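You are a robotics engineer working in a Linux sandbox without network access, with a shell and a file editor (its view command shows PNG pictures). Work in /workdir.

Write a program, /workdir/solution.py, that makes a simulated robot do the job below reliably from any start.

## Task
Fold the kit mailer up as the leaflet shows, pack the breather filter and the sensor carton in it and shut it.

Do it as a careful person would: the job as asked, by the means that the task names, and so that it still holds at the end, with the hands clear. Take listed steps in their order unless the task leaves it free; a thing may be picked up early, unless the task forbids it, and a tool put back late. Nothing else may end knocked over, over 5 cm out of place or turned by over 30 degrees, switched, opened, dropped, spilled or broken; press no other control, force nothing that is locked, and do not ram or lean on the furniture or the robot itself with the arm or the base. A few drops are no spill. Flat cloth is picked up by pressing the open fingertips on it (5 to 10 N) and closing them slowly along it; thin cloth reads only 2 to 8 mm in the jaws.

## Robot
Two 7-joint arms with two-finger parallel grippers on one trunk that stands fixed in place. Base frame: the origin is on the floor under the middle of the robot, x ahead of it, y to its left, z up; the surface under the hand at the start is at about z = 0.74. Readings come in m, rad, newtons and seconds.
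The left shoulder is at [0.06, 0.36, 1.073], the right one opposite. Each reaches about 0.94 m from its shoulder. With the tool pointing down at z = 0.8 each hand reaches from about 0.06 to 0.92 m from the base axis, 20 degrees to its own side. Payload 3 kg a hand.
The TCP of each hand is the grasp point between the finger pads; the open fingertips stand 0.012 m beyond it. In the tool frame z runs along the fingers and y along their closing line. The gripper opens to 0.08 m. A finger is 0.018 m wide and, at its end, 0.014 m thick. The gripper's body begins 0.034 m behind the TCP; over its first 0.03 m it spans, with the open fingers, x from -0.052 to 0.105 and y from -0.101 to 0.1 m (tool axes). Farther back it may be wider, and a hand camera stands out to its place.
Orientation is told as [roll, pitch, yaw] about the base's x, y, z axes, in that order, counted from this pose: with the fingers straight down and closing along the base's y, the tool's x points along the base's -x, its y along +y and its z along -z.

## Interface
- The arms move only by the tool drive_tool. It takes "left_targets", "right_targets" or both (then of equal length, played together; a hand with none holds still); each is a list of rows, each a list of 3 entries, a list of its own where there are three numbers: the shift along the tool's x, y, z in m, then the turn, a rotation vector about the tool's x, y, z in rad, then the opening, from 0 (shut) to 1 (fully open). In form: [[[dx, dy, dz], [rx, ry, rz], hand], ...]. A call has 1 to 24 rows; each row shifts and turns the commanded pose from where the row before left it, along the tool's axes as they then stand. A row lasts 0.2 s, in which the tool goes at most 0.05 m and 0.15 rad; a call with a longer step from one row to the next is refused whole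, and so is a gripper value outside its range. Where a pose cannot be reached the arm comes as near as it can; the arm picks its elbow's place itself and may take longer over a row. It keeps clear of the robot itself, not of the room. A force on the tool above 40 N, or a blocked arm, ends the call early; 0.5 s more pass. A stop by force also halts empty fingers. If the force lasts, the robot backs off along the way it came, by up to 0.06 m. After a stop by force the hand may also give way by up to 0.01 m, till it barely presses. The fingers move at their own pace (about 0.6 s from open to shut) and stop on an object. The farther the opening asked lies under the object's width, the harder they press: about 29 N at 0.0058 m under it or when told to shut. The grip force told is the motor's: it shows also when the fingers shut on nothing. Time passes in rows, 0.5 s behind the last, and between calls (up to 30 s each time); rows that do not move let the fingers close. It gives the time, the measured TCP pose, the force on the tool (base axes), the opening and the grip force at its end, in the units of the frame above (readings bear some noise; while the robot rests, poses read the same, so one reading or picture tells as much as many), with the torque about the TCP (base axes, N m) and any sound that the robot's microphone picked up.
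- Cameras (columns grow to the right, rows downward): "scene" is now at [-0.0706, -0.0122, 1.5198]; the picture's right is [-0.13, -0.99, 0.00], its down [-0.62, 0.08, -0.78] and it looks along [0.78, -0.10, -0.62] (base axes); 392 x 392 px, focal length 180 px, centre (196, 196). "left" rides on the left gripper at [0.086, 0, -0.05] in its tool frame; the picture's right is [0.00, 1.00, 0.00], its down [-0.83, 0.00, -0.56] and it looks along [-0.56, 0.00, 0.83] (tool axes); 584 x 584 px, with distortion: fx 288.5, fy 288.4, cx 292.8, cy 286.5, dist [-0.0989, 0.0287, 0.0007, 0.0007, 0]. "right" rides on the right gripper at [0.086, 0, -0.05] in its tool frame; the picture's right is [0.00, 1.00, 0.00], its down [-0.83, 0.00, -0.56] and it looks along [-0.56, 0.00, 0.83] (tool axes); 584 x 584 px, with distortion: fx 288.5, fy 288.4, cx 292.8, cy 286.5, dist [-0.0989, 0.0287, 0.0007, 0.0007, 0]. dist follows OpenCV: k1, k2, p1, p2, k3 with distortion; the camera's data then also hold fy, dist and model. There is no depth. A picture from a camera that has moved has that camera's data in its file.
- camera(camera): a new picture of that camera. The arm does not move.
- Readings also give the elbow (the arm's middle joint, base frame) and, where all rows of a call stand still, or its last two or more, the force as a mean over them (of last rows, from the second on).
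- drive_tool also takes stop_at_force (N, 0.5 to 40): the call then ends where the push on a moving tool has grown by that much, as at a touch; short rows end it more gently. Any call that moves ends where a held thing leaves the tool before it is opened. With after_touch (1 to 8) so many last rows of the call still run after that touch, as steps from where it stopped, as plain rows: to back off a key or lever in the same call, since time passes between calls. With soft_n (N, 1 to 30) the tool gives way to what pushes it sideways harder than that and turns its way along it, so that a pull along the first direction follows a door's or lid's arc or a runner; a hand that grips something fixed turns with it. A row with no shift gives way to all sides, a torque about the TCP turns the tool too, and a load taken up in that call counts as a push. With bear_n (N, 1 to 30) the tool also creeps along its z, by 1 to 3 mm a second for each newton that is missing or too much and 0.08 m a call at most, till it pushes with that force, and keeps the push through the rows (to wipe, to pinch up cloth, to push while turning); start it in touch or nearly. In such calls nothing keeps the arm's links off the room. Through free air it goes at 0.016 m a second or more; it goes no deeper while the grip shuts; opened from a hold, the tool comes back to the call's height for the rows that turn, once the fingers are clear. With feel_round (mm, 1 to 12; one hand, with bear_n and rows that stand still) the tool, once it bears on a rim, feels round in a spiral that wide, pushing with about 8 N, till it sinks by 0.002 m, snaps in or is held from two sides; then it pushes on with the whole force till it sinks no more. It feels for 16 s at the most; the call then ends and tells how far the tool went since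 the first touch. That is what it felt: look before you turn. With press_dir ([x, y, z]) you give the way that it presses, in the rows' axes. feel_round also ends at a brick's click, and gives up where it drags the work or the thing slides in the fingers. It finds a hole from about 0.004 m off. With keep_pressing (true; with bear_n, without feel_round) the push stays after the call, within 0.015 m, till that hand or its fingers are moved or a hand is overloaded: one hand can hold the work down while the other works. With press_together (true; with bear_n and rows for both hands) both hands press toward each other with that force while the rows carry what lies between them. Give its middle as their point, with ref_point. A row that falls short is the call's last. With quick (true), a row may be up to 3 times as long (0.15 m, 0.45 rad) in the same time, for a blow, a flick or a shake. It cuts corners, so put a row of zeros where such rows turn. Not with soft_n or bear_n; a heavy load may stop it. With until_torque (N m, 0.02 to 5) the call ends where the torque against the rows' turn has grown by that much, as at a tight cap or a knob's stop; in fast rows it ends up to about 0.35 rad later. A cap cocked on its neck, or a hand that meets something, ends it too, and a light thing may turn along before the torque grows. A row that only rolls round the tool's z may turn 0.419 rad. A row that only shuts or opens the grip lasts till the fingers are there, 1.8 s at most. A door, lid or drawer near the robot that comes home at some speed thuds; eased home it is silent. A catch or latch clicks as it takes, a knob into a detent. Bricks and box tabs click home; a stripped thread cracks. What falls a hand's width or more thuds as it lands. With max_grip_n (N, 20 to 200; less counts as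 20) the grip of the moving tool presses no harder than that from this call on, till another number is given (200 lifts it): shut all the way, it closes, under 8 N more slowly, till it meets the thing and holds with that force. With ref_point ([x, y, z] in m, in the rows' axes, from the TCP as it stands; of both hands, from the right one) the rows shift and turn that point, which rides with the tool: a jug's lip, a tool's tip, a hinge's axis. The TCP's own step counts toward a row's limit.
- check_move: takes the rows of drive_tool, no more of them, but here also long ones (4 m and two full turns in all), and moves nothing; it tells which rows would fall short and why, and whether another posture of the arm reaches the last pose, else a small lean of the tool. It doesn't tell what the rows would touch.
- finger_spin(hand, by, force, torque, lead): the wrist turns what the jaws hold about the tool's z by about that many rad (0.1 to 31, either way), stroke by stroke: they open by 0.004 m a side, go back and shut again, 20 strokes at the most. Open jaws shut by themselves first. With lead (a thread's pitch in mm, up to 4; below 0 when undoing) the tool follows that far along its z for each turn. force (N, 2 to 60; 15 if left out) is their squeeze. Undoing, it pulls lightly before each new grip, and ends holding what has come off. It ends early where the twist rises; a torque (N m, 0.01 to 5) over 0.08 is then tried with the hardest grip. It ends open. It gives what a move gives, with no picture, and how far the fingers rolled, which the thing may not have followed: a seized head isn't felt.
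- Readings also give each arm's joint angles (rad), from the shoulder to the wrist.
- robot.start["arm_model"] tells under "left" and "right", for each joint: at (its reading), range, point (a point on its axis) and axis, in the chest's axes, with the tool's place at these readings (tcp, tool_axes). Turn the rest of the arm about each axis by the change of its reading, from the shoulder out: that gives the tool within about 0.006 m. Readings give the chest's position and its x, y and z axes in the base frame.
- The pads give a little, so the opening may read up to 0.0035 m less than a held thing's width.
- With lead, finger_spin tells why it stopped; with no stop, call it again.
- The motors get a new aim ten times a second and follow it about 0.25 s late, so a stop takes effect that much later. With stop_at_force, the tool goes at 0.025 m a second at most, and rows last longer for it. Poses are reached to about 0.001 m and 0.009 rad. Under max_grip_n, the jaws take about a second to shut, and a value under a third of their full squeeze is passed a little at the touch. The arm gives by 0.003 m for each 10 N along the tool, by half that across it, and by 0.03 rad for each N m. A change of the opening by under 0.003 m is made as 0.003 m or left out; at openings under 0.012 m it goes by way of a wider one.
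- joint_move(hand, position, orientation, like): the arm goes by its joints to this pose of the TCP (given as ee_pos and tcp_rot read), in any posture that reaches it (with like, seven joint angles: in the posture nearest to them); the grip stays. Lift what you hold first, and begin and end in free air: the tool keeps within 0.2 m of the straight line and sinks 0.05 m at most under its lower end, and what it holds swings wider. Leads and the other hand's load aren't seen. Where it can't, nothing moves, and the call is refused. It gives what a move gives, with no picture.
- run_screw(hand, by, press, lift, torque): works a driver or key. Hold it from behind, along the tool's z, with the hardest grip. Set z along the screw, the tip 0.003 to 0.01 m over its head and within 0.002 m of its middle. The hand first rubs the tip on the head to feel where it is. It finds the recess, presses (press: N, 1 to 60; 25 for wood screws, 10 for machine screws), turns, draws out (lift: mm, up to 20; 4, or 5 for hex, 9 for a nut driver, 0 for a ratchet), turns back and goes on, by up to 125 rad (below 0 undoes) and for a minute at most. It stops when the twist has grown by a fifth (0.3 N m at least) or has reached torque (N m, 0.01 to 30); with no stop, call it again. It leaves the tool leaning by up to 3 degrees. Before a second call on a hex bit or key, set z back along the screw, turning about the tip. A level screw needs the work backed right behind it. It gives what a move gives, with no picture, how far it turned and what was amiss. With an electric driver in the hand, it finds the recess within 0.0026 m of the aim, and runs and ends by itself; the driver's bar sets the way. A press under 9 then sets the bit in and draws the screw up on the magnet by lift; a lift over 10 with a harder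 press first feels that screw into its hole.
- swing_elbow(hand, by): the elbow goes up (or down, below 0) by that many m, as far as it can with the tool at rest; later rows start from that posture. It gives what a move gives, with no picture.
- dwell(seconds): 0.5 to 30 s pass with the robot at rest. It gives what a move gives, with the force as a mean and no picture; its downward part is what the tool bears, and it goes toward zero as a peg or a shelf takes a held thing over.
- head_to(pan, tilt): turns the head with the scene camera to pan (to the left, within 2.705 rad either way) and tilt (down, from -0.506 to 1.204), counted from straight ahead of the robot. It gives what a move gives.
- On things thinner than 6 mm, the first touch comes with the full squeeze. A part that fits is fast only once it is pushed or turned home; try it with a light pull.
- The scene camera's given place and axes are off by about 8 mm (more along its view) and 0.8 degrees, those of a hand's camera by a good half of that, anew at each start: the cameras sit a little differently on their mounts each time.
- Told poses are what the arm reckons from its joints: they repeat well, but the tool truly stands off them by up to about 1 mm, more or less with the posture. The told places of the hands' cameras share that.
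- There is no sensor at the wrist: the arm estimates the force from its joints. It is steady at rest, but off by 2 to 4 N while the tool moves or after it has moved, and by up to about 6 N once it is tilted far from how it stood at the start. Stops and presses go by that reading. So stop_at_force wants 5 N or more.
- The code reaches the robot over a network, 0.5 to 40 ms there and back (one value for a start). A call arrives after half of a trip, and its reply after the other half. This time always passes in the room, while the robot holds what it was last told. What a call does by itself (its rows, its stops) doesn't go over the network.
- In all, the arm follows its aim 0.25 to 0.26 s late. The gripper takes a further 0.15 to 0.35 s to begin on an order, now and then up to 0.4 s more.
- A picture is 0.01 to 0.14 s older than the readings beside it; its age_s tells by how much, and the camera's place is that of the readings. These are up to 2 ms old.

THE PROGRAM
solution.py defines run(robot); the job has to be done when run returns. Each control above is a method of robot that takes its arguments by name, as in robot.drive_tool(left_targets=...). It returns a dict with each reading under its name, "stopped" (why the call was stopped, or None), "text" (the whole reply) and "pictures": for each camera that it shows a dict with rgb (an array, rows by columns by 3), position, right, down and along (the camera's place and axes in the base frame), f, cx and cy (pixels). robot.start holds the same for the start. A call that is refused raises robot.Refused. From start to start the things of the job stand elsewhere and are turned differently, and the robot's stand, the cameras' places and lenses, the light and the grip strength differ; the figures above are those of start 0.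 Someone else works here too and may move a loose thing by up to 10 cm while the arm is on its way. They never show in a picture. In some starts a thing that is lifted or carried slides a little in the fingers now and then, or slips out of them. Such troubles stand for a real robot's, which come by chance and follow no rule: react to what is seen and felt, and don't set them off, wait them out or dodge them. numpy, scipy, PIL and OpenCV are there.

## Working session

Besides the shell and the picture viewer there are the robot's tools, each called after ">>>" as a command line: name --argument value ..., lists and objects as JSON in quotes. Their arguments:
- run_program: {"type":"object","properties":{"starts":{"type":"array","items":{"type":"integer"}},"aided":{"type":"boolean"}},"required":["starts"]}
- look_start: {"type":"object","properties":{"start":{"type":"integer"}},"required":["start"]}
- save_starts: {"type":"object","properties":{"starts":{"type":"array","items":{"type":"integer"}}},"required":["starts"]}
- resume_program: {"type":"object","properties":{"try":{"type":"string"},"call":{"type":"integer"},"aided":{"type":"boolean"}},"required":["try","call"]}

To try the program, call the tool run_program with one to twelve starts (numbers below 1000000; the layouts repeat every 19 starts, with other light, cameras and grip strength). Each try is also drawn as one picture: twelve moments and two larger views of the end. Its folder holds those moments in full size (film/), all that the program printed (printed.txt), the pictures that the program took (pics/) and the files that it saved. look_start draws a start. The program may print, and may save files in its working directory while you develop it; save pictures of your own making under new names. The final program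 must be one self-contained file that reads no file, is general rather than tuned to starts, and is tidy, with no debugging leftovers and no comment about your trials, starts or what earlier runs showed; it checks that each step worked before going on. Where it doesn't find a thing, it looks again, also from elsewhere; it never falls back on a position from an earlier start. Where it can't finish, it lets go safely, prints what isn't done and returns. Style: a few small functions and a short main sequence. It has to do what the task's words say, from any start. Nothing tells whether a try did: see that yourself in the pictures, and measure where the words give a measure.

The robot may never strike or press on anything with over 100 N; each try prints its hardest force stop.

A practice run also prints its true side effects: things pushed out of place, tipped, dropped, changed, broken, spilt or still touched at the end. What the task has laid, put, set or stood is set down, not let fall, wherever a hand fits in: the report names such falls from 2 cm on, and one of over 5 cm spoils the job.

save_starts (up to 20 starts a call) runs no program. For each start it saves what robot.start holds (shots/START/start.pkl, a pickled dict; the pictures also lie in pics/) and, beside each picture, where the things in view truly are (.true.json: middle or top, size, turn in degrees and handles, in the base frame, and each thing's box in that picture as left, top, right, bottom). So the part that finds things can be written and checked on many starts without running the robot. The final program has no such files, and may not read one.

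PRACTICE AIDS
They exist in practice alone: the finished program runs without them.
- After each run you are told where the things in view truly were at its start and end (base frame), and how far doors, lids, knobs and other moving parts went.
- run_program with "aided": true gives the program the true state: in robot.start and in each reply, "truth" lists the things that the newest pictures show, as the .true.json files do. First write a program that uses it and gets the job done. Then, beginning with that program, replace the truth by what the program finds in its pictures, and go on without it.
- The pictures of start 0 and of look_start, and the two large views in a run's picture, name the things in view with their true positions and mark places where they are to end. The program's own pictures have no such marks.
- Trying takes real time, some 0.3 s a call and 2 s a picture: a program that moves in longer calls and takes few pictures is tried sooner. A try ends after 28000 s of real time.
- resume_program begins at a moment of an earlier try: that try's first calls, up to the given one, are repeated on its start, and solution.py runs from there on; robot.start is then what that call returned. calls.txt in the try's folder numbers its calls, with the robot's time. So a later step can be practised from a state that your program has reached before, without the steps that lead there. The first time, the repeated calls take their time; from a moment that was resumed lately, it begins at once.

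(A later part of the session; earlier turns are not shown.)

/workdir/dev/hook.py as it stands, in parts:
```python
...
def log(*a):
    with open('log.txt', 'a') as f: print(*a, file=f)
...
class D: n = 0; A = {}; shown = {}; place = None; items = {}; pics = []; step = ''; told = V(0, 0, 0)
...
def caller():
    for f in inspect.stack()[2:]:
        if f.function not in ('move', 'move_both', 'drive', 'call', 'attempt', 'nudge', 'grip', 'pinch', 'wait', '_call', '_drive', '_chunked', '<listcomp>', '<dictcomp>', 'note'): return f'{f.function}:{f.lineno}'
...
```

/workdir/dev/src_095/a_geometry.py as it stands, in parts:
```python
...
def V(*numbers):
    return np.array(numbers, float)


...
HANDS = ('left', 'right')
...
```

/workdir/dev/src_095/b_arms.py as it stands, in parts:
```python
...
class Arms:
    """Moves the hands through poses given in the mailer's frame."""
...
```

```bash
cd /workdir && grep -n "== 7" -A32 runs/112_start1/log.txt | cut -c1-200; grep -n "== 7" -A22 runs/112_start4/log.txt | cut -c1-200; ls runs/112_start1; sed -n '168,183p' runs/112_start1/calls.txt | cut -c1-250
```

```text
50:== 7 fold the right ears call 160 t=332
51-  166 let_go:789 @[512.4  14.    0.2] r[-66. -59.  44.] F[-1.  0. -1.]
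52-  171 LOOK [513.2  14.2   0.1] err [ 0.4 -0.  -0.4] back=76(74) lid=12(14) n=277 2s
53-  175 ! fold_ears:884 right hand out of reach, approached as far as the arm can: row 4 (row 4: the arm would meet the other arm; short by 0.007 m and 0.0 rad)
54-  175 fold_ears:884 rfe=154 r[-32. -73.  36.] F[-0. -1.  0.]
55-  177 fold_ears:886 rfe=84 r[ -21. -143.   28.] F[-1. -1.  1.]
56-  182 ! fold_ears:884 right hand out of reach, approached as far as the arm can: row 14 (row 14: the arm would meet the other arm; short by 0.003 m and 0.0 rad)
57-  182 fold_ears:884 back=71 rbe=120 @[515.2  15.4   1.1] r[ 33. -95.  35.] F[-1. -3. -0.]
58-PRINT fold the right ears: a hand did not get to its place
59-  182 WITHDRAW
60-  183 withdraw:1099 rbe=98 @[518.6  31.    2.4] l[-65.  61.  42.] F[-1.  1.  0.]
61-  184 withdraw:1103 rbe=94 @[518.9  36.    2.4] l[-67. 109. 262.] F[-1.  2. -0.]
62-  185 withdraw:1099 @[519.7  45.    2.7] r[ 33. -94.  35.] F[-2. -1. -0.]
63-  186 withdraw:1103 rbe=62 @[518.2  50.1   2. ] r[  15. -134.  269.] F[-1. -1. -0.]
64-  193 LOOK [518.8  49.6   1.8] err [ 0.9 -0.4 -0.2] front=90(90) back=73(72) lid=12(13) flap=1(1) lfe=92(90) lbe=86(84) rfe=58(84) rbe=64(62) n=609 8s
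65-  199 slide_to:809 @[510.4  15.6   0.3] l[-74.  27.  46.] F[-1.  5. -1.] w3/38
66-  203 LOOK [510.9  16.1  -0.2] err [ 0.3  0.5 -0.5] back=74(72) lid=12(13) n=316 2s
67-  207 fold_ears:884 rfe=166 l[-67.  58.  43.] F[-3.  5. 21.] w3/38 r[-43. -65.  35.] F[ 1. -2. -1.]
68-  209 fold_ears:886 rfe=94 l[-67.  58.  43.] F[-3.  6. 21.] w3/38 r[ -32. -136.   27.] F[-0.  1.  0.]
69-  214 fold_ears:884 back=80 rbe=155 @[512.6  16.2   0.8] l[-66.  58.  43.] F[-3.  6. 20.] w3/38 r[ 41. -65.  34.] F[-2. -2.  0.]
70-  216 fold_ears:886 rbe=84 l[-66.  58.  43.] F[-4.  6. 21.] w3/38 r[  30. -136.   26.] F[-1. -0. -1.]
71-  221 LOOK [512.9  16.2   0.3] err [ 0.5  0.2 -0.5] back=80(79) lid=12(13) rfe=91(94) rbe=87(84) n=295 3s
72-== 8 lock the right side wall call 221 t=469
73-  224 true_up_back:917 rbe=90 l[-68.  58.  43.] F[-2.  5. 20.] w3/38 r[  26. -105.   40.] F[-2.  1. -1.] w3/38
74-  226 true_up_back:920 back=73 r[  25. -105.   44.] F[-7. -3. 30.] w3/38 NEAR r.link/flap -25 NEAR r.body/rw -16 NEAR r.link/lid -30 NEAR r.link/rw -36
75-  227 true_up_back:921 back=92 @[514.8  16.2   1.6] r[  19. -104.   28.] F[-5.  1.  6.] w3/38
76-  230 true_up_back:924 back=86 rbe=84 r[  19. -104.   31.] F[-1. -1. -0.] NEAR r.link/flap -14
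77-  231 true_up_back:925 lid=-2 r[   0. -106.  101.] F[-2. -2. -1.]
78-  235 LOOK [513.4  15.6   0.4] err [ 0.   0.2 -0.2] back=86(86) lid=-2(-2) n=299 2s
79-  237 roll_side:951 back=83 front=83 @[510.  16.   0.] t7 l[-69.  60.  60.] F[ 0.  1. -4.] w3/38 r[ -36. -267.    1.] F[-1. -0.  0.]
80-  239 roll_side:953 front=90 ri=4 rt=4 ro=3 l[-70.  62.  44.] F[-4. 10. 22.] w3/38 r[ -36. -251.    6.] F[-1. -8.  1.]
81-  240 roll_side:954 ri=8 rt=14 ro=72 l[-69.  62.  44.] F[-3. 10. 22.] w3/38 r[ -36. -138.  106.] F[-0. -2.  2.]
82-  241 roll_side:955 ro=90 rbe=91 l[-69.  62.  44.] F[-3.  8. 21.] w3/38 r[ -36. -103.  109.] F[-1. -3.  0.]
54:== 7 fold the right ears call 160 t=336
55-  171 LOOK [518.1  15.3   0.6] err [-0.1 -1.7 -0. ] back=81(79) lid=11(14) n=292 2s
56-  175 fold_ears:884 rfe=166 r[-42. -65.  34.] F[ 2. -4.  1.]
57-  177 fold_ears:886 rfe=91 r[ -31. -136.   26.] F[-0. -1.  2.]
58-  182 fold_ears:884 rbe=157 r[ 43. -65.  32.] F[-1. -3.  1.]
59-  184 fold_ears:886 rbe=86 back=77 r[  31. -137.   25.] F[-2. -2.  0.]
60-  189 LOOK [517.9  15.4   0.6] err [-0.5 -1.   0.3] back=77(77) lid=13(14) rfe=90(91) rbe=87(86) n=339 3s
61-== 8 lock the right side wall call 189 t=401
62-  192 true_up_back:917 rbe=89 r[  28. -105.   41.] F[-2.  0.  0.] w3/37
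63-  193 true_up_back:918 back=80 r[  25. -105.   38.] F[ 3. -0. 11.] w3/37
64-  194 true_up_back:920 back=71 r[  27. -105.   44.] F[-4. -4. 29.] w3/38 NEAR r.link/flap -25 NEAR r.link/lid -26 NEAR r.body/lid -13 NEAR r.link/rw -35 NEAR r.body/rw -9
65-  195 true_up_back:921 back=92 r[  20. -104.   27.] F[-6.  2.  6.] w3/37
66-  198 true_up_back:924 rbe=86 back=87 r[  19. -105.   29.] F[-0. -1.  1.] NEAR r.link/flap -18
67-  199 true_up_back:925 lid=-2 r[   2. -106.  100.] F[-1. -1. -1.]
68-  203 LOOK [518.3  14.7   0.4] err [-0.1 -0.9  0.1] back=87(86) lid=-3(-2) n=323 2s
69-  205 roll_side:951 front=82 back=83 l[-67.  62.  60.] F[-0. -0.  1.] w3/37 r[ -35. -267.    1.] F[-1. -1.  2.]
70-  207 roll_side:953 rt=3 ro=5 front=90 l[-67.  62.  41.] F[-4.  3. 14.] w3/37 r[ -35. -250.    5.] F[-1. -5. -0.]
71-  208 roll_side:954 rt=8 ro=75 ri=6 r[ -36. -139.  105.] F[-1. -4.  2.]
72-  209 roll_side:955 rt=12 ro=90 ri=9 rbe=90 r[ -35. -104.  108.] F[-1. -5.  1.]
73-  210 roll_side:956 rt=17 ri=6 r[ -36. -132.  108.] F[ 0. -0.  1.]
74-  211 roll_side:957 rt=68 ri=18 r[ -35. -101.   71.] F[-0. -3.  5.]
75-  212 roll_side:958 rt=96 ri=44 r[-36. -95.  30.] F[-1.  1.  3.]
76-  213 roll_side:959 rt=80 ri=89 back=86 r[ -35. -101.   27.] F[-2.  6.  4.] w17/10
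calls.txt
film
film.png
item011_left_309.pkl
item011_left_495.pkl
item011_right_310.pkl
item011_right_496.pkl
item013_right_704.pkl
item015_right_638.pkl
item024_left_539.pkl
item026_left_454.pkl
item300_right_589.pkl
item302_right_501.pkl
item314_left_537.pkl
item316_left_591.pkl
item318_left_503.pkl
item330_left_589.pkl
item332_left_541.pkl
item334_left_455.pkl
item345_left_539.pkl
log.txt
look037.pkl
look057.pkl
look073.pkl
look091.pkl
look132.pkl
look142.pkl
look160.pkl
look171.pkl
look193.pkl
look203.pkl
look221.pkl
look235.pkl
look255.pkl
look266.pkl
look287.pkl
look298.pkl
look314.pkl
look328.pkl
look345.pkl
look379.pkl
look394.pkl
pics
printed.txt
solution.py
state0.pkl
state1.pkl
state10.pkl
state11.pkl
state12.pkl
state13.pkl
state14.pkl
state2.pkl
state3.pkl
state4.pkl
state5.pkl
state6.pkl
state7.pkl
state8.pkl
state9.pkl
168 349.1 s drive_tool
169 351.3 s drive_tool
170 351.3 s camera
171 351.3 s camera
172 356.7 s drive_tool
173 358.7 s drive_tool
174 364.0 s drive_tool
175 365.4 s drive_tool
176 366.9 s dwell
177 369.4 s drive_tool
178 370.9 s drive_tool
179 374.0 s drive_tool
180 376.2 s drive_tool
181 381.5 s drive_tool
182 384.8 s drive_tool
183 386.5 s drive_tool
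```

```bash
cd /workdir && cat > dev/x.py <<'E'
_c1 = Arms.call
def _c2(self, control, **kw):
    r = _c1(self, control, **kw)
    if control in ('drive_tool', 'joint_move'):
        log('   J', D.n, caller(), *[f"{h[0]} {np.round(self.reading[h + '_joint angles'], 2).tolist()} e{V(*self.reading[h + '_elbow']) * 1e3}" for h in HANDS])
    return r
Arms.call = _c2
E
./mk2 from=112_start1:7 extra=dev/x.py last=8; cat dev/kin.py | head -60
```

```text
resume at call 160
import sys
src=open('/workdir/src/a_geometry.py').read()
exec(src)
Rot=Rotation
m=open('/workdir/dev/model.py').read()
exec(m[m.index('ARM = '):])
np.set_printoptions(suppress=True,precision=1,linewidth=200)
ELBOW_OUT=[-1.74, 0.85, 1.73, 2.41, -0.95, 1.15, -0.98]
LAY={0:(530,50,-3),1:(424,19,12),2:(422,-50,21),3:(417,-46,-7),4:(513,-64,32),5:(453,-42,-5),6:(438,148,-26),7:(393,14,-28),8:(444,-102,-33),9:(428,20,3),10:(532,44,181),11:(530,99,-22),12:(465,-19,-28),13:(535,51,30),14:(463,-70,5),15:(517,-18,12),16:(556,70,9),17:(470,-99,125),18:(498,97,36)}
def homeq(h):
    return ik(h,V(520,400*SIDE[h],TABLE+260),ACROSS[h],None,ELBOW_OUT)[0]
def go(h,q,p,R,n=8):
    _,_,p0,R0=fk(h,q); rv=Rot.from_matrix(R0.T@R).as_rotvec()
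    for f in np.arange(1,n+1)/n:
        q,e=ik(h,p0+f*(p-p0),R0@Rot.from_rotvec(rv*f).as_matrix(),None,q,n=12)
    return q,e
def lim(h,q):
    r=np.array(ARM[h]['range']); d=np.minimum(q-r[:,0],r[:,1]-q); return d.min(),d.argmin()
def caps(h,q):
    c=capsules(h,q); _,_,tcp,R=fk(h,q); c['cam']=(tcp+R@V(60,0,-68),tcp+R@V(90,0,-68),20); return c
def gap(qs):
    A,B=caps('left',qs['left']),caps('right',qs['right'])
    return min((round(seg_gap(np.linspace(a[0],a[1],12),c[0],c[1],a[2]+c[2])),i,j) for i,a in A.items() for j,c in B.items())
def inb(place,ps): return to_base(place,ps[0]),rot('z',place[2])@ps[1]
```

>>> resume_program --try "112_start1" --call 160 --aided true

```text
start 1: the program ran to its end; ended at 381 s after 23 calls; force stops 0; side effects: sk box front is still touched; sk box right back ear is still touched; picture: runs/113_start1/film.png
truly, at the start (base frame, m): kit mailer middle [0.424, 0.019, 0.741], turned -78.0 degrees; breather filter middle [0.539, 0.289, 0.76], turned 150.0 degrees; kit mailer inside top [0.428, 0.019, 0.743], turned -78.0 degrees; sensor carton middle [0.723, -0.167, 0.754], turned -176.0 degrees; kit mailer left back ear middle [0.492, 0.17, 0.741], turned to 0.0 degrees (shut 90.0, open 0.0); kit mailer left wall top middle [0.389, 0.19, 0.741], turned to 0.0 degrees (shut 90.0, open 0.0); kit mailer left outer wall middle [0.396, 0.156, 0.741], turned to 0.0 degrees (shut 90.0, open 0.0); kit mailer left inner wall middle [0.382, 0.224, 0.741], turned to 0.0 degrees (shut 90.0, open 0.0); kit mailer left lid wing middle [0.592, 0.176, 0.741], turned to 0.0 degrees (shut 90.0, open 0.0); kit mailer back wall middle [0.52, 0.038, 0.741], turned to -0.0 degrees (shut 90.0, open 0.0); kit mailer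 lid middle [0.614, 0.058, 0.741], turned to -0.0 degrees (shut 90.0, open 0.0); kit mailer left front ear middle [0.302, 0.131, 0.741], turned to -0.0 degrees (shut 90.0, open 0.0); kit mailer tuck flap middle [0.705, 0.076, 0.741], turned to -0.0 degrees (shut 90.0, open 0.0); kit mailer front wall middle [0.328, -0.001, 0.741], turned to 0.0 degrees (shut 90.0, open 0.0); kit mailer right inner wall middle [0.466, -0.186, 0.741], turned to 0.0 degrees (shut 90.0, open 0.0); kit mailer right wall top middle [0.459, -0.153, 0.741], turned to 0.0 degrees (shut 90.0, open 0.0)
truly, at the end (base frame, m): kit mailer middle [0.516, 0.015, 0.742], turned -89.0 degrees; breather filter middle [0.588, 0.431, 0.76], turned 149.0 degrees; kit mailer inside top [0.52, 0.016, 0.743], turned -89.0 degrees; sensor carton middle [0.589, -0.43, 0.754], turned 180.0 degrees; kit mailer right back ear middle [0.57, -0.073, 0.778], turned to 122.0 degrees (shut 90.0, open 0.0); kit mailer left front ear middle [0.478, 0.12, 0.772], turned to 89.7 degrees (shut 90.0, open 0.0); kit mailer right front ear middle [0.481, -0.093, 0.772], turned to 83.9 degrees (shut 90.0, open 0.0); kit mailer front wall middle [0.45, 0.014, 0.773], turned to 90.1 degrees (shut 90.0, open 0.0); kit mailer right outer wall middle [0.519, -0.125, 0.742], turned to 0.0 degrees (shut 90.0, open 0.0); kit mailer right wall top middle [0.519, -0.159, 0.742], turned to -0.1 degrees (shut 90.0, open 0.0); kit mailer right lid wing middle [0.613, -0.103, 0.867], turned to 0.1 degrees (shut 90.0, open 0.0); kit mailer back wall middle [0.593, 0.017, 0.771], turned to 70.7 degrees (shut 90.0, open 0.0); kit mailer left outer wall middle [0.513, 0.155, 0.742], turned to 0.1 degrees (shut 90.0, open 0.0); kit mailer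 left back ear middle [0.562, 0.124, 0.78], turned to 84.7 degrees (shut 90.0, open 0.0); kit mailer right inner wall middle [0.52, -0.194, 0.742], turned to 0.3 degrees (shut 90.0, open 0.0); kit mailer left wall top middle [0.513, 0.19, 0.742], turned to 0.0 degrees (shut 90.0, open 0.0)
truly, parts that move: kit mailer left back ear turns from 90 (shut) to 0 (open) degrees: 0 at the start, -37.6 to 155.2 on the way, 84.7 at the end; kit mailer left wall top turns from 90 (shut) to 0 (open) degrees: 0 at the start, 0 to 0 on the way, 0 at the end; kit mailer left outer wall turns from 90 (shut) to 0 (open) degrees: 0 at the start, 0 to 0.1 on the way, 0.1 at the end; kit mailer left inner wall turns from 90 (shut) to 0 (open) degrees: 0 at the start, 0 to 0 on the way, 0 at the end; kit mailer left lid wing turns from 90 (shut) to 0 (open) degrees: 0 at the start, -0.1 to 0 on the way, -0.1 at the end; kit mailer back wall turns from 90 (shut) to 0 (open) degrees: -0 at the start, -0.2 to 150.8 on the way, 70.7 at the end; kit mailer lid turns from 90 (shut) to 0 (open) degrees: -0 at the start, -0 to 35.1 on the way, 13.5 at the end; kit mailer left front ear turns from 90 (shut) to 0 (open) degrees: -0 at the start, -50.4 to 164 on the way, 89.7 at the end
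fold the right ears: a hand did not get to its place
```

```bash
cd /workdir && ./lg 1 200
```

```text
runs/113_start1
== 7 fold the right ears call 160 t=332
   J 161 take_hold:770 l [0.21, 0.38, 0.43, 2.53, 0.51, 0.13, -1.46] e[ 236.1  287.1 1337.9] r [-0.09, 0.51, 0.62, 2.47, -0.42, 0.13, -0.71] e[ 277.  -332.1 1316. ]
  161 take_hold:770 @[510.4  14.4   0.3] l[-74.  59.  44.] F[-1.  2. -0.]
   J 162 take_hold:771 l [0.22, 0.39, 0.41, 2.51, 0.49, 0.14, -1.46] e[ 238.9  287.  1335.9] r [-0.09, 0.51, 0.62, 2.47, -0.42, 0.13, -0.71] e[ 277.  -332.1 1316. ]
   J 163 take_hold:772 l [0.21, 0.39, 0.41, 2.51, 0.49, 0.14, -1.47] e[ 238.9  287.  1335.9] r [-0.1, 0.51, 0.62, 2.47, -0.42, 0.13, -0.71] e[ 277.1 -333.  1316. ]
   J 164 take_hold:773 l [0.21, 0.39, 0.41, 2.51, 0.48, 0.14, -1.47] e[ 240.   286.9 1336.1] r [-0.1, 0.52, 0.62, 2.47, -0.42, 0.14, -0.71] e[ 278.  -333.1 1314.9]
   J 165 let_go:788 l [0.21, 0.39, 0.42, 2.51, 0.48, 0.14, -1.47] e[ 240.   286.9 1336.1] r [-0.1, 0.52, 0.63, 2.47, -0.42, 0.14, -0.71] e[ 278.  -334.2 1314.9]
   J 166 let_go:789 l [0.21, 0.4, 0.41, 2.5, 0.49, 0.14, -1.46] e[ 240.1  287.  1334.7] r [-0.11, 0.52, 0.64, 2.47, -0.41, 0.14, -0.71] e[ 278.1 -335.  1314.8]
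  166 let_go:789 @[512.8  13.8  -0. ] r[-66. -59.  44.] F[-2. -1.  0.]
   J 167 let_go:791 l [0.21, 0.4, 0.41, 2.5, 0.49, 0.14, -1.46] e[ 240.1  287.  1334.7] r [-0.37, 0.38, 0.93, 2.51, -0.28, 0.27, -0.8] e[ 236.9 -356.9 1347.9]
   J 168 let_go:792 l [0.21, 0.4, 0.41, 2.5, 0.49, 0.14, -1.46] e[ 240.1  287.  1334.7] r [-1.26, 0.3, 1.56, 2.65, -0.12, 0.42, -1.17] e[ 168.  -425.8 1374.1]
   J 169 views_from:473 l [0.21, 0.4, 0.41, 2.5, 0.49, 0.14, -1.46] e[ 240.1  287.  1334.7] r [-1.62, 0.3, 2.09, 2.06, -0.27, 1.24, -0.99] e[ 129.1 -416.9 1387.1]
  171 LOOK [513.8  14.1  -0.1] err [ 0.4  0.1 -0.3] back=76(74) lid=12(14) n=284 2s
   J 172 stand_by:872 l [0.21, 0.4, 0.41, 2.5, 0.49, 0.14, -1.46] e[ 241.2  287.  1335.1] r [-1.63, 0.03, 1.83, 2.63, 0.48, 0.52, -0.22] e[ 140.1 -352.9 1389.1]
   J 173 fold_ears:883 l [0.21, 0.4, 0.41, 2.5, 0.49, 0.14, -1.46] e[ 241.2  287.  1335.1] r [-1.62, -0.5, 2.35, 2.55, 1.56, 0.52, -0.67] e[ 128.  -159.9 1321.9]
   J 174 fold_ears:884 l [0.21, 0.4, 0.41, 2.51, 0.49, 0.13, -1.46] e[ 241.2  287.  1335.1] r [-1.72, -0.65, 2.34, 2.27, 1.36, 0.65, -0.46] e[ 154.  -133.9 1288.9]
  175 ! _c2:1260 right hand out of reach, approached as far as the arm can: row 4 (row 4: the arm would meet the other arm; short by 0.007 m and 0.0 rad)
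   J 175 fold_ears:884 l [0.21, 0.4, 0.41, 2.5, 0.49, 0.13, -1.46] e[ 241.2  287.  1335.1] r [-1.69, -0.65, 2.34, 2.28, 1.36, 0.64, -0.43] e[ 145.9 -131.8 1290. ]
  175 fold_ears:884 rfe=154 r[-32. -74.  36.] F[ 2. -2. -0.]
   J 177 fold_ears:886 l [0.21, 0.4, 0.41, 2.5, 0.49, 0.13, -1.46] e[ 241.2  287.  1335.1] r [-1.78, -0.64, 2.32, 2.34, 1.4, 0.67, -0.6] e[ 169.  -144.1 1293. ]
  177 fold_ears:886 rfe=84 r[ -19. -144.   28.] F[-1.  0.  0.]
   J 178 fold_ears:887 l [0.21, 0.4, 0.41, 2.5, 0.49, 0.13, -1.46] e[ 241.2  287.  1335.1] r [-1.68, -0.5, 2.19, 2.39, 1.22, 0.66, -0.48] e[ 149.  -174.  1327.1]
   J 179 stand_by:872 l [0.21, 0.4, 0.41, 2.51, 0.49, 0.13, -1.46] e[ 241.2  287.  1335.1] r [-1.96, -0.12, 2.05, 2.54, 0.99, 0.78, -2.29] e[ 155.9 -319.  1381.9]
   J 180 fold_ears:883 l [0.21, 0.4, 0.42, 2.5, 0.49, 0.13, -1.46] e[ 242.   286.9 1333.9] r [-2.27, -0.87, 2.46, 1.83, 1.42, 0.98, -2.24] e[ 282.  -176.1 1226.1]
   J 181 fold_ears:884 l [0.21, 0.4, 0.42, 2.51, 0.5, 0.12, -1.46] e[ 242.   286.9 1333.9] r [-2.0, -0.66, 2.47, 2.23, 1.93, 0.55, -1.43] e[ 210.1 -160.  1283. ]
  182 ! _c2:1260 right hand out of reach, approached as far as the arm can: row 15 (row 15: the arm would meet the other arm; short by 0.006 m and 0.0 rad)
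   J 182 fold_ears:884 l [0.21, 0.4, 0.42, 2.51, 0.49, 0.12, -1.46] e[ 242.   286.9 1333.9] r [-1.76, -0.74, 2.41, 2.19, 1.42, 0.36, -0.47] e[ 162.1 -117.  1264.8]
  182 fold_ears:884 back=71 rbe=122 @[516.2  15.4   1.1] r[ 35. -93.  35.] F[-2. -3. -0.]
PRINT fold the right ears: a hand did not get to its place
  182 WITHDRAW
```

```bash
cd /workdir && for s in 3 17; do echo "#### $s"; grep "== 7" -A75 runs/112_start$s/log.txt | cut -c1-190 | grep -v "out of reach"; done
```

```text
#### 3
== 7 fold the right ears call 160 t=326
  171 LOOK [508.1  13.2  -0.5] err [-1.1 -2.2 -0. ] back=80(78) lid=12(14) n=280 2s
  175 fold_ears:884 rfe=150 r[-30. -74.  32.] F[ 0. -1. -0.]
  177 fold_ears:886 rfe=82 r[ -18. -145.   25.] F[-1. -1.  0.]
  182 fold_ears:884 rbe=115 back=70 @[511.6  16.4   0.3] r[ 35. -97.  32.] F[-3. -2. -1.]
PRINT fold the right ears: a hand did not get to its place
  182 WITHDRAW
  183 withdraw:1099 rbe=96 @[514.2  31.    1.6] l[-64.  62.  43.] F[-1.  1. -0.]
  184 ! withdraw:1103 stopped in row 2 (left hand): the arm was blocked (arm near the other arm)
  184 withdraw:1103 rbe=90 @[514.8  38.    1.6] l[-66.  65.  53.] F[ 1.  2. -1.]
  185 withdraw:1099 rbe=94 @[515.8  43.8   1.6] r[ 35. -98.  32.] F[-2. -1.  1.]
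  186 withdraw:1103 rbe=59 @[515.6  49.8   1.3] r[  17. -138.  268.] F[-1. -1. -0.]
  193 LOOK [514.6  49.2   1.4] err [-0.9 -0.7  0.4] front=88(88) back=72(72) lid=13(14) flap=1(1) lfe=92(92) lbe=87(84) rfe=36(82) rbe=60(59) n=641 8s
  199 slide_to:809 @[508.8  16.4   0.5] l[-72.  28.  44.] F[ 1.  3. -2.] w3/37
  203 LOOK [508.   14.9   0.3] err [-1.2 -1.1 -0. ] back=73(72) lid=13(14) n=329 2s
  207 fold_ears:884 rfe=167 l[-65.  60.  43.] F[-1.  6. 20.] w3/37 r[-43. -66.  34.] F[-2. -2. -0.]
  209 fold_ears:886 rfe=93 l[-65.  60.  43.] F[-1.  7. 19.] w3/37 r[ -32. -136.   26.] F[-1. -1. -0.]
  214 fold_ears:884 rbe=156 back=78 r[ 42. -66.  33.] F[-1. -2.  1.]
  216 fold_ears:886 rbe=85 l[-65.  60.  43.] F[-1.  7. 19.] w3/38 r[  31. -138.   26.] F[-1. -1.  1.]
  221 LOOK [508.3  14.    0.2] err [-1.1 -1.4 -0.1] back=79(78) lid=13(14) rfe=90(93) rbe=88(85) n=329 3s
== 8 lock the right side wall call 221 t=461
  224 true_up_back:917 rbe=89 r[  27. -105.   40.] F[-1.  3.  0.] w3/37
  225 true_up_back:918 back=81 r[  23. -105.   37.] F[ 0.  2. 10.] w3/37
  226 true_up_back:920 back=73 r[  24. -105.   42.] F[-7. -3. 30.] w3/37 NEAR r.link/flap -24 NEAR r.body/rw -15 NEAR r.link/lid -28 NEAR r.link/rw -36
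  227 true_up_back:921 back=92 @[511.6  15.    0.8] r[  19. -104.   26.] F[-5.  3.  7.] w3/37
  230 true_up_back:924 rbe=85 back=87 r[  18. -105.   29.] F[-1. -0.  1.] NEAR r.link/flap -14
  231 true_up_back:925 lid=-1 r[   1. -107.  100.] F[-1. -1. -0.]
  235 LOOK [509.5  13.4   0.7] err [-1.7 -1.2  0.2] back=87(87) lid=-1(-1) n=305 2s
  237 roll_side:951 back=84 front=83 @[508.8  16.4   0.3] t7 l[-66.  63.  59.] F[-0.  3. -3.] w3/37 r[ -35. -269.    0.] F[-2.  0. -0.]
  239 roll_side:953 ro=3 front=90 l[-66.  63.  43.] F[-2.  5. 22.] w3/37 r[ -35. -251.    5.] F[-1. -3. -0.]
  240 roll_side:954 ri=14 rt=51 ro=47 l[-66.  63.  43.] F[-1.  5. 21.] w3/37 r[ -35. -139.  105.] F[-1. -2.  2.]
  241 roll_side:955 rt=56 ro=65 l[-66.  63.  43.] F[-2.  4. 22.] w3/37 r[ -35. -104.  108.] F[-0. -1.  2.]
  242 roll_side:956 ri=10 l[-66.  63.  43.] F[-1.  4. 21.] w3/38 r[ -36. -133.  108.] F[-1.  0.  3.]
  243 roll_side:957 rbe=88 ri=14 rt=86 ro=76 l[-66.  63.  42.] F[-1.  4. 21.] w3/37 r[ -35. -101.   70.] F[-1. -1.  4.]
  244 roll_side:958 ri=64 rt=79 ro=87 rfe=90 l[-66.  63.  42.] F[-1.  4. 22.] w3/37 r[-36. -96.  29.] F[-2.  1.  1.]
  245 ! roll_side:959 stopped in row 18 (right hand): the held thing left the tool
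  245 roll_side:959 ri=98 rt=74 @[509.6  13.8   0.2] r[ -36. -102.   25.] F[-1.  2. -1.]
  247 seat_tabs:970 ri=113 rt=67 ro=90 r[ -36. -104.   26.] F[-1.  6. -6.] w9/37
  248 seat_tabs:972 ri=103 rt=77 r[ -35. -105.   25.] F[-2.  0.  5.] w10/37
  250 seat_tabs:970 ri=114 rt=66 r[ -36. -104.   27.] F[-1.  7. -8.] w9/37
  251 seat_tabs:972 ri=104 rt=76 r[ -34. -106.   24.] F[-2.  2.  0.] w10/37
  253 seat_tabs:970 ri=115 rt=65 r[ -37. -104.   27.] F[-2.  6. -9.] w9/36
  254 seat_tabs:972 ri=109 rt=71 r[ -35. -106.   25.] F[-2.  1.  4.] w10/37
  256 seat_tabs:970 ri=120 rt=59 r[ -36. -104.   27.] F[-1.  8. -9.] w9/37
  257 seat_tabs:972 ri=113 rt=67 r[ -34. -106.   26.] F[-3.  3.  3.] w10/36
  258 seat_tabs:973 ri=110 r[ -35. -107.   24.] F[-4.  1.  1.]
  259 seat_tabs:970 ri=120 rt=59 r[ -36. -104.   28.] F[ -2.   6. -10.] w9/37
  260 seat_tabs:972 ri=113 rt=67 r[ -35. -106.   26.] F[-3.  1.  2.] w10/37
  261 seat_tabs:973 ri=110 r[ -36. -107.   25.] F[-2.  1. -1.]
  262 seat_tabs:970 ri=116 rt=64 r[ -36. -104.   28.] F[-1.  8. -2.] w9/37
  263 seat_tabs:972 ri=108 rt=72 r[ -35. -106.   27.] F[-2.  2.  3.] w10/37
  264 seat_tabs:973 rt=68 r[ -35. -105.   26.] F[-2.  1.  0.]
  265 seat_tabs:970 ri=120 rt=59 r[ -36. -105.   29.] F[-1.  7. -9.] w9/38
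  266 seat_tabs:972 ri=111 rt=69 r[ -35. -106.   27.] F[-2.  1.  4.] w10/37
  268 seat_tabs:970 ri=120 rt=59 r[ -37. -105.   29.] F[-1.  6. -9.] w9/37
  269 seat_tabs:972 ri=113 rt=66 r[ -35. -106.   27.] F[-2.  3.  3.] w10/38
  271 seat_tabs:970 ri=120 rt=59 r[ -36. -105.   30.] F[-2.  7. -8.] w9/38
  272 seat_tabs:972 ri=115 rt=65 r[ -34. -106.   28.] F[-0.  2.  1.] w10/37
  273 seat_tabs:973 r[ -35. -106.   29.] F[-2.  0. -0.] NEAR r.body/rt -0
PRINT lock the right side wall: the right tabs do not click
  273 WITHDRAW
  274 withdraw:1099 ri=108 @[508.8  11.4   0.5] l[-66.  61.  42.] F[ 0. -0. -0.]
  276 withdraw:1103 ri=104 front=83 @[460.4 -25.    9.4] t53 r[ -32. -123.  267.] F[-1. -1. -1.]
  277 home:251 @[ 506.2 -313.7    3.2] t52 l[ 14. 386. 242.] F[ 2.  2. -2.] r[  11. -409.  254.] F[-1. -1. -0.] w17/3
#### 17
== 7 fold the right ears call 161 t=339
  167 let_go:789 front=91 @[510.6  15.8  -0.2] r[-67. -60.  44.] F[-2.  1.  1.]
  172 LOOK [510.2  14.8   0.1] err [-0.6 -1.2  0.1] back=80(77) lid=10(14) n=277 2s
  176 fold_ears:884 rfe=156 r[-34. -73.  35.] F[0. 2. 2.]
  178 fold_ears:886 rfe=86 r[ -22. -144.   27.] F[-2.  1.  1.]
  183 fold_ears:884 rbe=124 back=73 @[513.4  16.8   0.8] r[ 33. -91.  34.] F[ 0. -2.  2.]
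PRINT fold the right ears: a hand did not get to its place
  183 WITHDRAW
  184 withdraw:1099 rbe=98 @[517.8  35.    2.6] l[-63.  62.  41.] F[-1.  0. -1.]
  185 withdraw:1103 rbe=96 @[518.   38.    2.6] l[-64. 111. 263.] F[-1.  0. -2.]
  186 withdraw:1099 @[518.3  49.5   3. ] r[ 33. -91.  34.] F[-1. -1.  2.]
  187 withdraw:1103 rbe=64 @[517.3  53.3   2.3] r[  16. -131.  270.] F[-1.  1.  1.]
  194 LOOK [517.1  54.    2.5] err [-0.2  0.5  0.2] front=89(89) back=74(74) lid=15(14) flap=-2(1) lfe=130(90) lbe=87(85) rfe=60(86) rbe=25(64) n=500 7s
  200 slide_to:809 @[512.6  14.6   0.3] l[-70.  23.  43.] F[1. 1. 1.] w3/36
  204 LOOK [511.7  14.2   0.5] err [-0.9 -0.6  0.2] back=74(74) lid=16(14) n=285 2s
  208 fold_ears:884 rfe=165 r[-42. -67.  34.] F[-0.  1.  1.]
  210 fold_ears:886 rfe=94 r[ -31. -137.   27.] F[-1.  2.  0.]
  215 fold_ears:884 rbe=156 back=77 l[-65.  61.  41.] F[-1.  2. 20.] w3/36 r[ 43. -68.  33.] F[-0. -1.  1.]
  217 fold_ears:886 rbe=85 l[-65.  61.  41.] F[-2.  4. 20.] w3/36 r[  31. -139.   25.] F[-2.  1.  1.]
  222 LOOK [510.8  14.1   0.4] err [-1.8 -0.5  0.1] back=76(76) lid=15(14) rfe=90(94) rbe=90(85) n=314 3s
== 8 lock the right side wall call 222 t=478
  225 true_up_back:917 rbe=89 r[  30. -105.   42.] F[-1.  4.  1.] w3/36
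  226 true_up_back:918 back=81 l[-64.  61.  41.] F[-1.  1. 20.] w3/36 r[  25. -105.   38.] F[-0.  2. 12.] w3/36
  227 true_up_back:920 back=73 r[  26. -105.   43.] F[-4. -0. 34.] w3/36 NEAR r.link/flap -25 NEAR r.body/rw -15 NEAR r.link/lid -28 NEAR r.link/rw -36
  228 true_up_back:921 back=92 r[  20. -105.   27.] F[-2.  5.  6.] w3/36
  231 true_up_back:924 rbe=85 back=86 r[  19. -105.   29.] F[-1.  0.  1.] NEAR r.link/flap -17
  232 true_up_back:925 lid=-2 r[   2. -107.  100.] F[ 0. -1.  1.]
  236 LOOK [511.8  12.9   0.9] err [-2.4 -1.3  0.4] back=85(86) lid=1(-2) n=306 2s
  238 roll_side:951 front=83 back=83 l[-65.  63.  57.] F[ 1. -1. -1.] w3/36 r[ -35. -269.    1.] F[-0.  1.  4.]
  240 roll_side:953 ro=3 front=90 l[-65.  63.  41.] F[-3.  5. 21.] w3/36 r[ -35. -251.    4.] F[ 1. -2.  0.]
  241 roll_side:954 ri=14 rt=51 ro=47 l[-65.  63.  41.] F[-2.  5. 20.] w3/36 r[ -34. -140.  105.] F[-1. -0.  1.]
  242 roll_side:955 ri=11 rt=57 ro=64 l[-64.  63.  41.] F[-2.  5. 21.] w3/36 r[ -34. -105.  108.] F[ 1. -1.  2.]
  244 roll_side:957 ri=18 rbe=89 rt=83 ro=75 l[-65.  63.  41.] F[-1.  4. 20.] w3/35 r[ -34. -101.   72.] F[1. 1. 5.]
  245 roll_side:958 ri=76 rt=67 ro=87 rfe=89 back=87 l[-65.  63.  41.] F[-1.  4. 21.] w3/36 r[-35. -96.  28.] F[1. 1. 2.]
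  246 roll_side:959 ri=96 rt=75 r[ -35. -102.   24.] F[-0.  9.  1.] w18/4
  247 seat_tabs:970 ri=114 rt=66 ro=90 @[512.2  12.    0. ] r[ -36. -104.   26.] F[ 0.  9. -5.] w9/36
  248 seat_tabs:972 ri=103 rt=77 r[ -34. -106.   24.] F[-1.  3.  6.] w10/36
  250 seat_tabs:970 ri=115 rt=65 r[ -35. -105.   25.] F[ 1.  9. -6.] w9/36
  251 seat_tabs:972 ri=105 rt=76 r[ -34. -106.   24.] F[-1.  5.  3.] w10/36
  253 seat_tabs:970 ri=114 rt=66 r[ -36. -105.   25.] F[ 0.  6. -8.] w9/36
  254 seat_tabs:972 ri=106 rt=74 r[ -35. -107.   23.] F[1. 3. 2.] w10/36
  256 seat_tabs:970 ri=119 rt=60 r[ -35. -105.   26.] F[ 1. 11. -7.] w9/36
  257 seat_tabs:972 ri=111 rt=69 r[ -34. -107.   24.] F[-0.  5.  2.] w10/37
  259 seat_tabs:970 ri=116 rt=64 r[ -36. -105.   26.] F[-1.  8. -3.] w9/36
  260 seat_tabs:972 ri=110 rt=70 r[ -35. -107.   25.] F[-0.  4.  6.] w10/36
  261 seat_tabs:973 rt=67 r[ -35. -106.   25.] F[0. 1. 0.]
  262 seat_tabs:970 ri=120 rt=59 r[ -36. -105.   27.] F[ 0.  8. -7.] w9/36
  263 seat_tabs:972 ri=112 rt=68 r[ -34. -107.   25.] F[-1.  5.  3.] w10/36
  264 seat_tabs:973 rt=65 r[ -34. -106.   25.] F[-1.  1.  3.]
  265 seat_tabs:970 ri=120 rt=59 r[ -36. -105.   27.] F[-1.  8. -5.] w9/36
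  266 seat_tabs:972 ri=112 rt=68 r[ -34. -107.   25.] F[0. 4. 2.] w10/36
  268 seat_tabs:970 ri=120 rt=59 r[ -36. -105.   27.] F[-1.  9. -7.] w9/36
  269 seat_tabs:972 ri=114 rt=66 r[ -34. -107.   26.] F[-1.  4.  6.] w10/35
  271 seat_tabs:970 ri=120 rt=59 r[ -36. -105.   28.] F[ 1.  9. -2.] w9/36
  272 seat_tabs:972 ri=115 rt=64 r[ -34. -107.   26.] F[1. 5. 3.] w10/36
PRINT lock the right side wall: the right tabs do not click
  273 WITHDRAW
  274 withdraw:1099 ri=109 @[513.2   9.4   0.5] l[-64.  60.  40.] F[-1. -1.  0.]
  276 withdraw:1103 ri=105 front=83 @[470.4 -26.8   8.4] t49 r[ -32. -125.  268.] F[ 1. -0.  0.]
  277 home:251 back=83 @[ 512.2 -312.7    2.9] t48 l[ 15. 387. 242.] F[-1. -1.  1.] r[   6. -410.  255.] F[-0.  0.  1.] w17/3
  280 views_from:473 ri=70 rbe=85 rt=39 ro=51 back=76 @[ 461.8 -355.7  104.8] t76 l[ 30. 189. 379.] F[-1. -0.  1.] r[  30. -190.  380.] F[0. 0. 0.]
  291 LOOK [511.8  12.9   0.9] err [  50.   368.6 -103.9] front=90(83) back=85(76) lid=1(-0) flap=-2(1) lfe=130(89) lbe=87(85) rfe=90(87) rbe=90(85) n=30 15s
PRINT lock the right side wall: the mailer cannot be made out
  291 WITHDRAW
  306 LOOK [511.8  12.9   0.9] err [  50.   368.6 -103.9] front=90(83) back=85(76) lid=1(-0) flap=-2(1) lfe=130(89) lbe=87(85) rfe=90(87) rbe=90(85) n=10 15s
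PRINT lock the right side wall: the mailer cannot be made out
  306 WITHDRAW
  321 LOOK [511.8  12.9   0.9] err [  50.   368.6 -103.9] front=90(83) back=85(76) lid=1(-0) flap=-2(1) lfe=130(89) lbe=87(85) rfe=90(87) rbe=90(85) n=29 14s
PRINT lock the right side wall: the mailer cannot be made out
  321 WITHDRAW
GAVE UP
```

```bash
cd /workdir && grep -h "roll_side:9[0-9][0-9]" runs/1[01]*/log.txt runs/09*/log.txt | grep -E "(ro|lo)=(4|5|6|7)[0-9]" | grep -E " 10[3-7]\.\]" | cut -c1-140 | head -50; ./mk2 from=112_start17:8 chunk=roll_side v=side last=9
```

```text
  211 roll_side:955 ri=6 rt=7 ro=76 r[ -35. -139.  105.] F[ 1. -0.  0.]
  243 roll_side:955 li=7 lt=8 lo=75 lbe=88 l[-37. 140. 105.] F[-2.  1.  2.]
  222 roll_side:955 ro=76 r[ -35. -138.  107.] F[-0. -1.  1.]
  256 roll_side:955 lbe=88 li=6 lt=7 lo=75 l[-34. 139. 104.] F[ 1.  2. -0.]
  210 roll_side:955 ri=7 rt=8 ro=74 r[ -35. -139.  105.] F[-1. -1.  2.]
  245 roll_side:955 lbe=88 lo=76 l[-36. 139. 106.] F[1. 0. 0.]
  240 roll_side:954 ri=8 rt=14 ro=72 l[-69.  62.  44.] F[-3. 10. 22.] w3/38 r[ -36. -138.  106.] F[-0. -2.  2.]
  272 roll_side:954 lbe=88 lt=7 lo=76 l[-35. 137. 106.] F[-0.  3. -1.] r[-67. -61.  43.] F[-4. -5. 20.] w3/38
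  241 roll_side:954 ri=14 rt=51 ro=47 l[-65.  63.  41.] F[-2.  5. 20.] w3/36 r[ -34. -140.  105.] F[-1. -0.  1.]
  240 roll_side:954 ri=14 rt=51 ro=47 l[-66.  63.  43.] F[-1.  5. 21.] w3/37 r[ -35. -139.  105.] F[-1. -2.  2.]
  208 roll_side:954 rt=8 ro=75 ri=6 r[ -36. -139.  105.] F[-1. -4.  2.]
  240 roll_side:954 lbe=88 lo=76 @[517.2  16.    1. ] l[-36. 137. 107.] F[0. 0. 1.]
  260 roll_side:954 rt=15 ro=70 ri=8 l[-68.  63.  44.] F[-2.  6. 23.] w3/38 r[ -36. -139.  106.] F[-3. -2. -2.]
  292 roll_side:954 lbe=88 lt=7 lo=76 l[-36. 138. 107.] F[ 2.  0. -3.]
  313 roll_side:954 ri=7 rt=16 ro=71 l[-66.  63.  43.] F[-4.  9. 21.] w3/27 r[ -36. -137.  105.] F[ 2. -3. -0.]
  237 roll_side:942 rbe=86 ri=7 rt=8 ro=74 r[ -36. -139.  105.] F[-1. -1.  3.]
  270 roll_side:942 lo=75 lt=8 li=7 l[-34. 138. 106.] F[ 0.  1. -0.]
  199 roll_side:945 rt=7 ro=76 r[ -35. -139.  105.] F[-1. -2.  1.]
  231 roll_side:945 lo=75 lt=7 li=6 lbe=88 l[-35. 138. 105.] F[ 1.  1. -1.]
  202 roll_side:945 ri=6 rt=7 ro=76 r[ -35. -138.  107.] F[-0. -4.  1.]
  235 roll_side:945 lo=76 lbe=88 l[-35. 138. 106.] F[-1.  0.  3.]
  199 roll_side:945 ri=7 ro=73 rt=10 r[ -36. -139.  106.] F[ 0. -1. -1.]
  232 roll_side:945 lo=76 @[520.8  16.4   1.1] l[-35. 138. 107.] F[-1.  2.  2.]
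  200 roll_side:945 rt=7 ro=76 r[ -35. -138.  106.] F[ 1. -0. -0.]
  233 roll_side:945 lbe=88 lo=76 l[-34. 138. 107.] F[1. 3. 1.]
  200 roll_side:945 ro=76 r[ -34. -138.  106.] F[-1. -2. -1.]
  234 roll_side:945 lo=76 lbe=88 l[-35. 137. 107.] F[-0. -0. -1.]
resume at call 222
```

>>> resume_program --try "112_start17" --call 222 --aided true

```text
start 17: the program ran to its end; ended at 559 s after 46 calls; force stops 0; side effects: sk box front is still touched; picture: runs/114_start17/film.png
truly, at the start (base frame, m): kit mailer middle [0.47, -0.099, 0.741], turned 35.0 degrees; breather filter middle [0.738, 0.15, 0.76], turned -76.0 degrees; kit mailer inside top [0.467, -0.095, 0.743], turned 35.0 degrees; sensor carton middle [0.493, -0.381, 0.754], turned 135.0 degrees; kit mailer right inner wall middle [0.641, 0.021, 0.741], turned to 0.0 degrees (shut 90.0, open 0.0); kit mailer right back ear middle [0.525, 0.058, 0.741], turned to 0.0 degrees (shut 90.0, open 0.0); kit mailer right lid wing middle [0.457, 0.131, 0.741], turned to 0.0 degrees (shut 90.0, open 0.0); kit mailer right wall top middle [0.613, 0.001, 0.741], turned to 0.0 degrees (shut 90.0, open 0.0); kit mailer left front ear middle [0.414, -0.255, 0.741], turned to -0.0 degrees (shut 90.0, open 0.0); kit mailer right outer wall middle [0.584, -0.019, 0.741], turned to 0.0 degrees (shut 90.0, open 0.0); kit mailer front wall middle [0.525, -0.179, 0.741], turned to 0.0 degrees (shut 90.0, open 0.0); label roll middle [0.93, 0.31, 0.77], turned -90.0 degrees; kit mailer left outer wall middle [0.355, -0.179, 0.741], turned to 0.0 degrees (shut 90.0, open 0.0); kit mailer left wall top middle [0.326, -0.198, 0.741], turned to 0.0 degrees (shut 90.0, open 0.0); kit mailer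 right front ear middle [0.635, -0.101, 0.741], turned to -0.0 degrees (shut 90.0, open 0.0); kit mailer left inner wall middle [0.298, -0.218, 0.741], turned to 0.0 degrees (shut 90.0, open 0.0)
truly, at the end (base frame, m): kit mailer middle [0.513, 0.012, 0.742], turned -90.0 degrees; breather filter middle [0.59, 0.43, 0.76], turned -76.0 degrees; kit mailer inside top [0.517, 0.012, 0.743], turned -90.0 degrees; sensor carton middle [0.592, -0.428, 0.754], turned 180.0 degrees; kit mailer left front ear middle [0.476, 0.117, 0.772], turned to 90.0 degrees (shut 90.0, open 0.0); kit mailer front wall middle [0.446, 0.012, 0.773], turned to 89.6 degrees (shut 90.0, open 0.0); kit mailer left outer wall middle [0.512, 0.152, 0.742], turned to 0.1 degrees (shut 90.0, open 0.0); kit mailer left back ear middle [0.55, 0.12, 0.773], turned to 85.2 degrees (shut 90.0, open 0.0); kit mailer left wall top middle [0.512, 0.187, 0.742], turned to 0.0 degrees (shut 90.0, open 0.0); kit mailer back wall middle [0.58, 0.012, 0.773], turned to 87.9 degrees (shut 90.0, open 0.0); kit mailer left inner wall middle [0.512, 0.221, 0.742], turned to 0.0 degrees (shut 90.0, open 0.0); kit mailer left lid wing middle [0.586, 0.133, 0.871], turned to 0.0 degrees (shut 90.0, open 0.0); kit mailer lid middle [0.586, 0.012, 0.869], turned to -1.7 degrees (shut 90.0, open 0.0); kit mailer right front ear middle [0.476, -0.093, 0.772], turned to 89.6 degrees (shut 90.0, open 0.0); kit mailer right inner wall middle [0.513, -0.089, 0.774], turned to 90.0 degrees (shut 90.0, open 0.0); kit mailer right wall top middle [0.513, -0.093, 0.805], turned to 89.3 degrees (shut 90.0, open 0.0)
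truly, parts that move: kit mailer right inner wall turns from 90 (shut) to 0 (open) degrees: 0 at the start, 0 to 111.1 on the way, 90 at the end; kit mailer right back ear turns from 90 (shut) to 0 (open) degrees: 0 at the start, -39.6 to 156.7 on the way, 89.6 at the end; kit mailer right lid wing turns from 90 (shut) to 0 (open) degrees: 0 at the start, -1.3 to 0.8 on the way, -1.2 at the end; kit mailer right wall top turns from 90 (shut) to 0 (open) degrees: 0 at the start, -0.3 to 91.1 on the way, 89.3 at the end; kit mailer left front ear turns from 90 (shut) to 0 (open) degrees: -0 at the start, -41.1 to 165 on the way, 90 at the end; kit mailer right outer wall turns from 90 (shut) to 0 (open) degrees: 0 at the start, -7.4 to 90.4 on the way, 89.6 at the end; kit mailer front wall turns from 90 (shut) to 0 (open) degrees: 0 at the start, 0 to 151.9 on the way, 89.6 at the end; kit mailer left outer wall turns from 90 (shut) to 0 (open) degrees: 0 at the start, 0 to 0.1 on the way, 0.1 at the end
```

```bash
cd /workdir && ./lg 1 170 | head -60
```

```text
runs/114_start17
== 8 lock the right side wall call 222 t=477
  223 stand_by:872 @[512.6  14.    0.2] r[ -30. -272.  138.] F[0. 1. 2.]
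  224 true_up_back:916 l[-64.  61.  41.] F[-2.  1. 21.] w3/36 r[  31. -107.   41.] F[-1.  2.  2.]
  225 true_up_back:917 rbe=89 l[-64.  60.  41.] F[-1.  1. 20.] w3/36 r[  30. -106.   42.] F[-2.  5.  1.] w3/36
  226 true_up_back:918 back=82 l[-64.  60.  41.] F[-1.  1. 20.] w3/35 r[  25. -106.   38.] F[ 3.  2. 11.] w3/36
  227 true_up_back:920 lid=-14 back=73 r[  27. -106.   43.] F[-4.  0. 33.] w3/37 NEAR r.link/flap -26 NEAR r.body/rw -17 NEAR r.link/lid -30 NEAR r.link/rw -35
  228 true_up_back:921 lid=-2 back=92 r[  21. -105.   27.] F[-4.  5.  9.] w3/36
  230 true_up_back:923 r[  20. -105.   29.] F[-4.  5.  2.] w3/36
  231 true_up_back:924 rbe=86 back=86 r[  20. -105.   29.] F[-1.  1.  2.]
  232 true_up_back:925 r[   2. -107.  100.] F[-1.  0.  2.]
  233 stand_by:872 r[ -29. -272.  138.] F[-1.  1.  2.]
  234 views_from:473 r[  32. -192.  378.] F[-0.  0.  1.]
  236 LOOK [511.9  12.4   0.8] err [-1.9 -1.2  0.3] back=85(86) lid=1(-2) n=303 3s
  237 roll_side:950 r[ -35. -269.   12.] F[-1.  1.  1.]
  238 roll_side:951 front=83 back=83 l[-65.  64.  58.] F[-1. -0. -2.] w3/36 r[ -34. -268.    1.] F[-0.  1.  4.]
  239 roll_side:952 r[ -35. -253.    1.] F[ 0. -2.  4.]
  240 roll_side:953 ro=4 front=90 l[-65.  64.  41.] F[-3.  8. 22.] w3/36 r[ -34. -251.    4.] F[ 2. -3.  0.]
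  241 roll_side:954 ri=8 rt=8 l[-65.  64.  41.] F[-3.  8. 21.] w3/36 r[ -34. -245.   22.] F[-1. -3.  2.]
  242 roll_side:954 ri=11 rt=12 ro=10 l[-65.  64.  41.] F[-4.  8. 21.] w3/36 r[ -34. -237.   36.] F[-0. -2. -0.]
  243 roll_side:954 ri=14 rt=16 ro=14 l[-65.  64.  41.] F[-3.  7. 21.] w3/36 r[ -34. -228.   51.] F[-2. -1.  1.]
  244 roll_side:954 rt=23 ro=18 l[-65.  64.  41.] F[-3.  7. 21.] w3/36 r[ -34. -217.   65.] F[-1. -1.  0.]
  245 roll_side:954 rt=29 ro=24 l[-65.  64.  41.] F[-3.  7. 21.] w3/36 r[ -34. -204.   77.] F[-1. -0.  2.]
  246 roll_side:954 rt=32 ro=30 l[-65.  64.  41.] F[-3.  7. 21.] w3/36 r[ -34. -190.   87.] F[-1. -1.  2.]
  247 roll_side:954 rt=36 ro=38 l[-65.  64.  41.] F[-3.  7. 21.] w3/36 r[ -34. -174.   96.] F[-2. -1.  1.]
  248 roll_side:954 rt=42 ro=45 l[-65.  64.  41.] F[-3.  7. 21.] w3/36 r[ -34. -157.  101.] F[-1. -1.  2.]
  249 roll_side:954 rt=45 ro=52 l[-65.  64.  41.] F[-3.  7. 21.] w3/36 r[ -34. -140.  105.] F[-1.  1.  3.]
  250 roll_side:955 ri=12 rt=49 ro=70 l[-65.  64.  41.] F[-3.  7. 21.] w3/36 r[ -34. -104.  108.] F[ 1. -0.  3.]
  251 roll_side:956 l[-65.  64.  41.] F[-3.  6. 20.] w3/36 r[ -33. -133.  108.] F[-0.  1.  3.]
  252 roll_side:957 rt=64 ro=79 l[-65.  64.  41.] F[-3.  6. 21.] w3/36 r[ -33. -110.   92.] F[ 0. -1.  3.]
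  253 roll_side:957 rt=80 l[-65.  64.  41.] F[-3.  7. 21.] w3/36 r[ -34. -103.   76.] F[0. 0. 4.]
  254 roll_side:957 rbe=89 rt=83 l[-65.  64.  41.] F[-3.  6. 20.] w3/36 r[ -33. -101.   70.] F[1. 1. 5.]
  255 roll_side:958 ri=53 rt=88 ro=88 l[-65.  64.  41.] F[-3.  6. 21.] w3/36 r[-34. -95.  29.] F[0. 2. 4.]
  256 roll_side:959 ri=60 l[-65.  64.  41.] F[-3.  5. 21.] w3/36 r[-34. -92.  24.] F[-0.  3.  1.]
  257 roll_side:959 ri=72 rt=91 rfe=90 r[-34. -99.  24.] F[1. 6. 1.]
  258 roll_side:959 ri=88 rt=80 r[ -34. -101.   25.] F[-1. 10.  3.] w18/10
  259 seat_tabs:970 ri=111 rt=69 r[ -34. -104.   26.] F[ 1.  6. -3.] w9/36
  260 ! seat_tabs:972 heard: click, click
  260 seat_tabs:972 ri=100 rt=80 r[ -34. -106.   25.] F[-1.  2. 11.] w10/36
  261 seat_tabs:973 back=88 r[ -34. -107.   26.] F[0. 0. 2.]
  262 seat_tabs:975 ri=90 rt=89 r[ -33. -106.   21.] F[-7. -3. 31.]
  263 seat_tabs:976 r[ -34. -107.   23.] F[ 0. -0.  0.]
  264 seat_tabs:977 r[ -34. -107.   93.] F[ 2.  1. -0.]
  265 stand_by:872 @[512.6  12.    0.2] r[ -30. -272.  138.] F[1. 2. 1.]
  266 views_from:473 r[  32. -193.  379.] F[0. 1. 0.]
  268 LOOK [513.1  12.    0.4] err [ 0.6 -0.2  0.3] lid=-2(-2) n=206 2s
== 9 lock the left side wall call 268 t=559
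```

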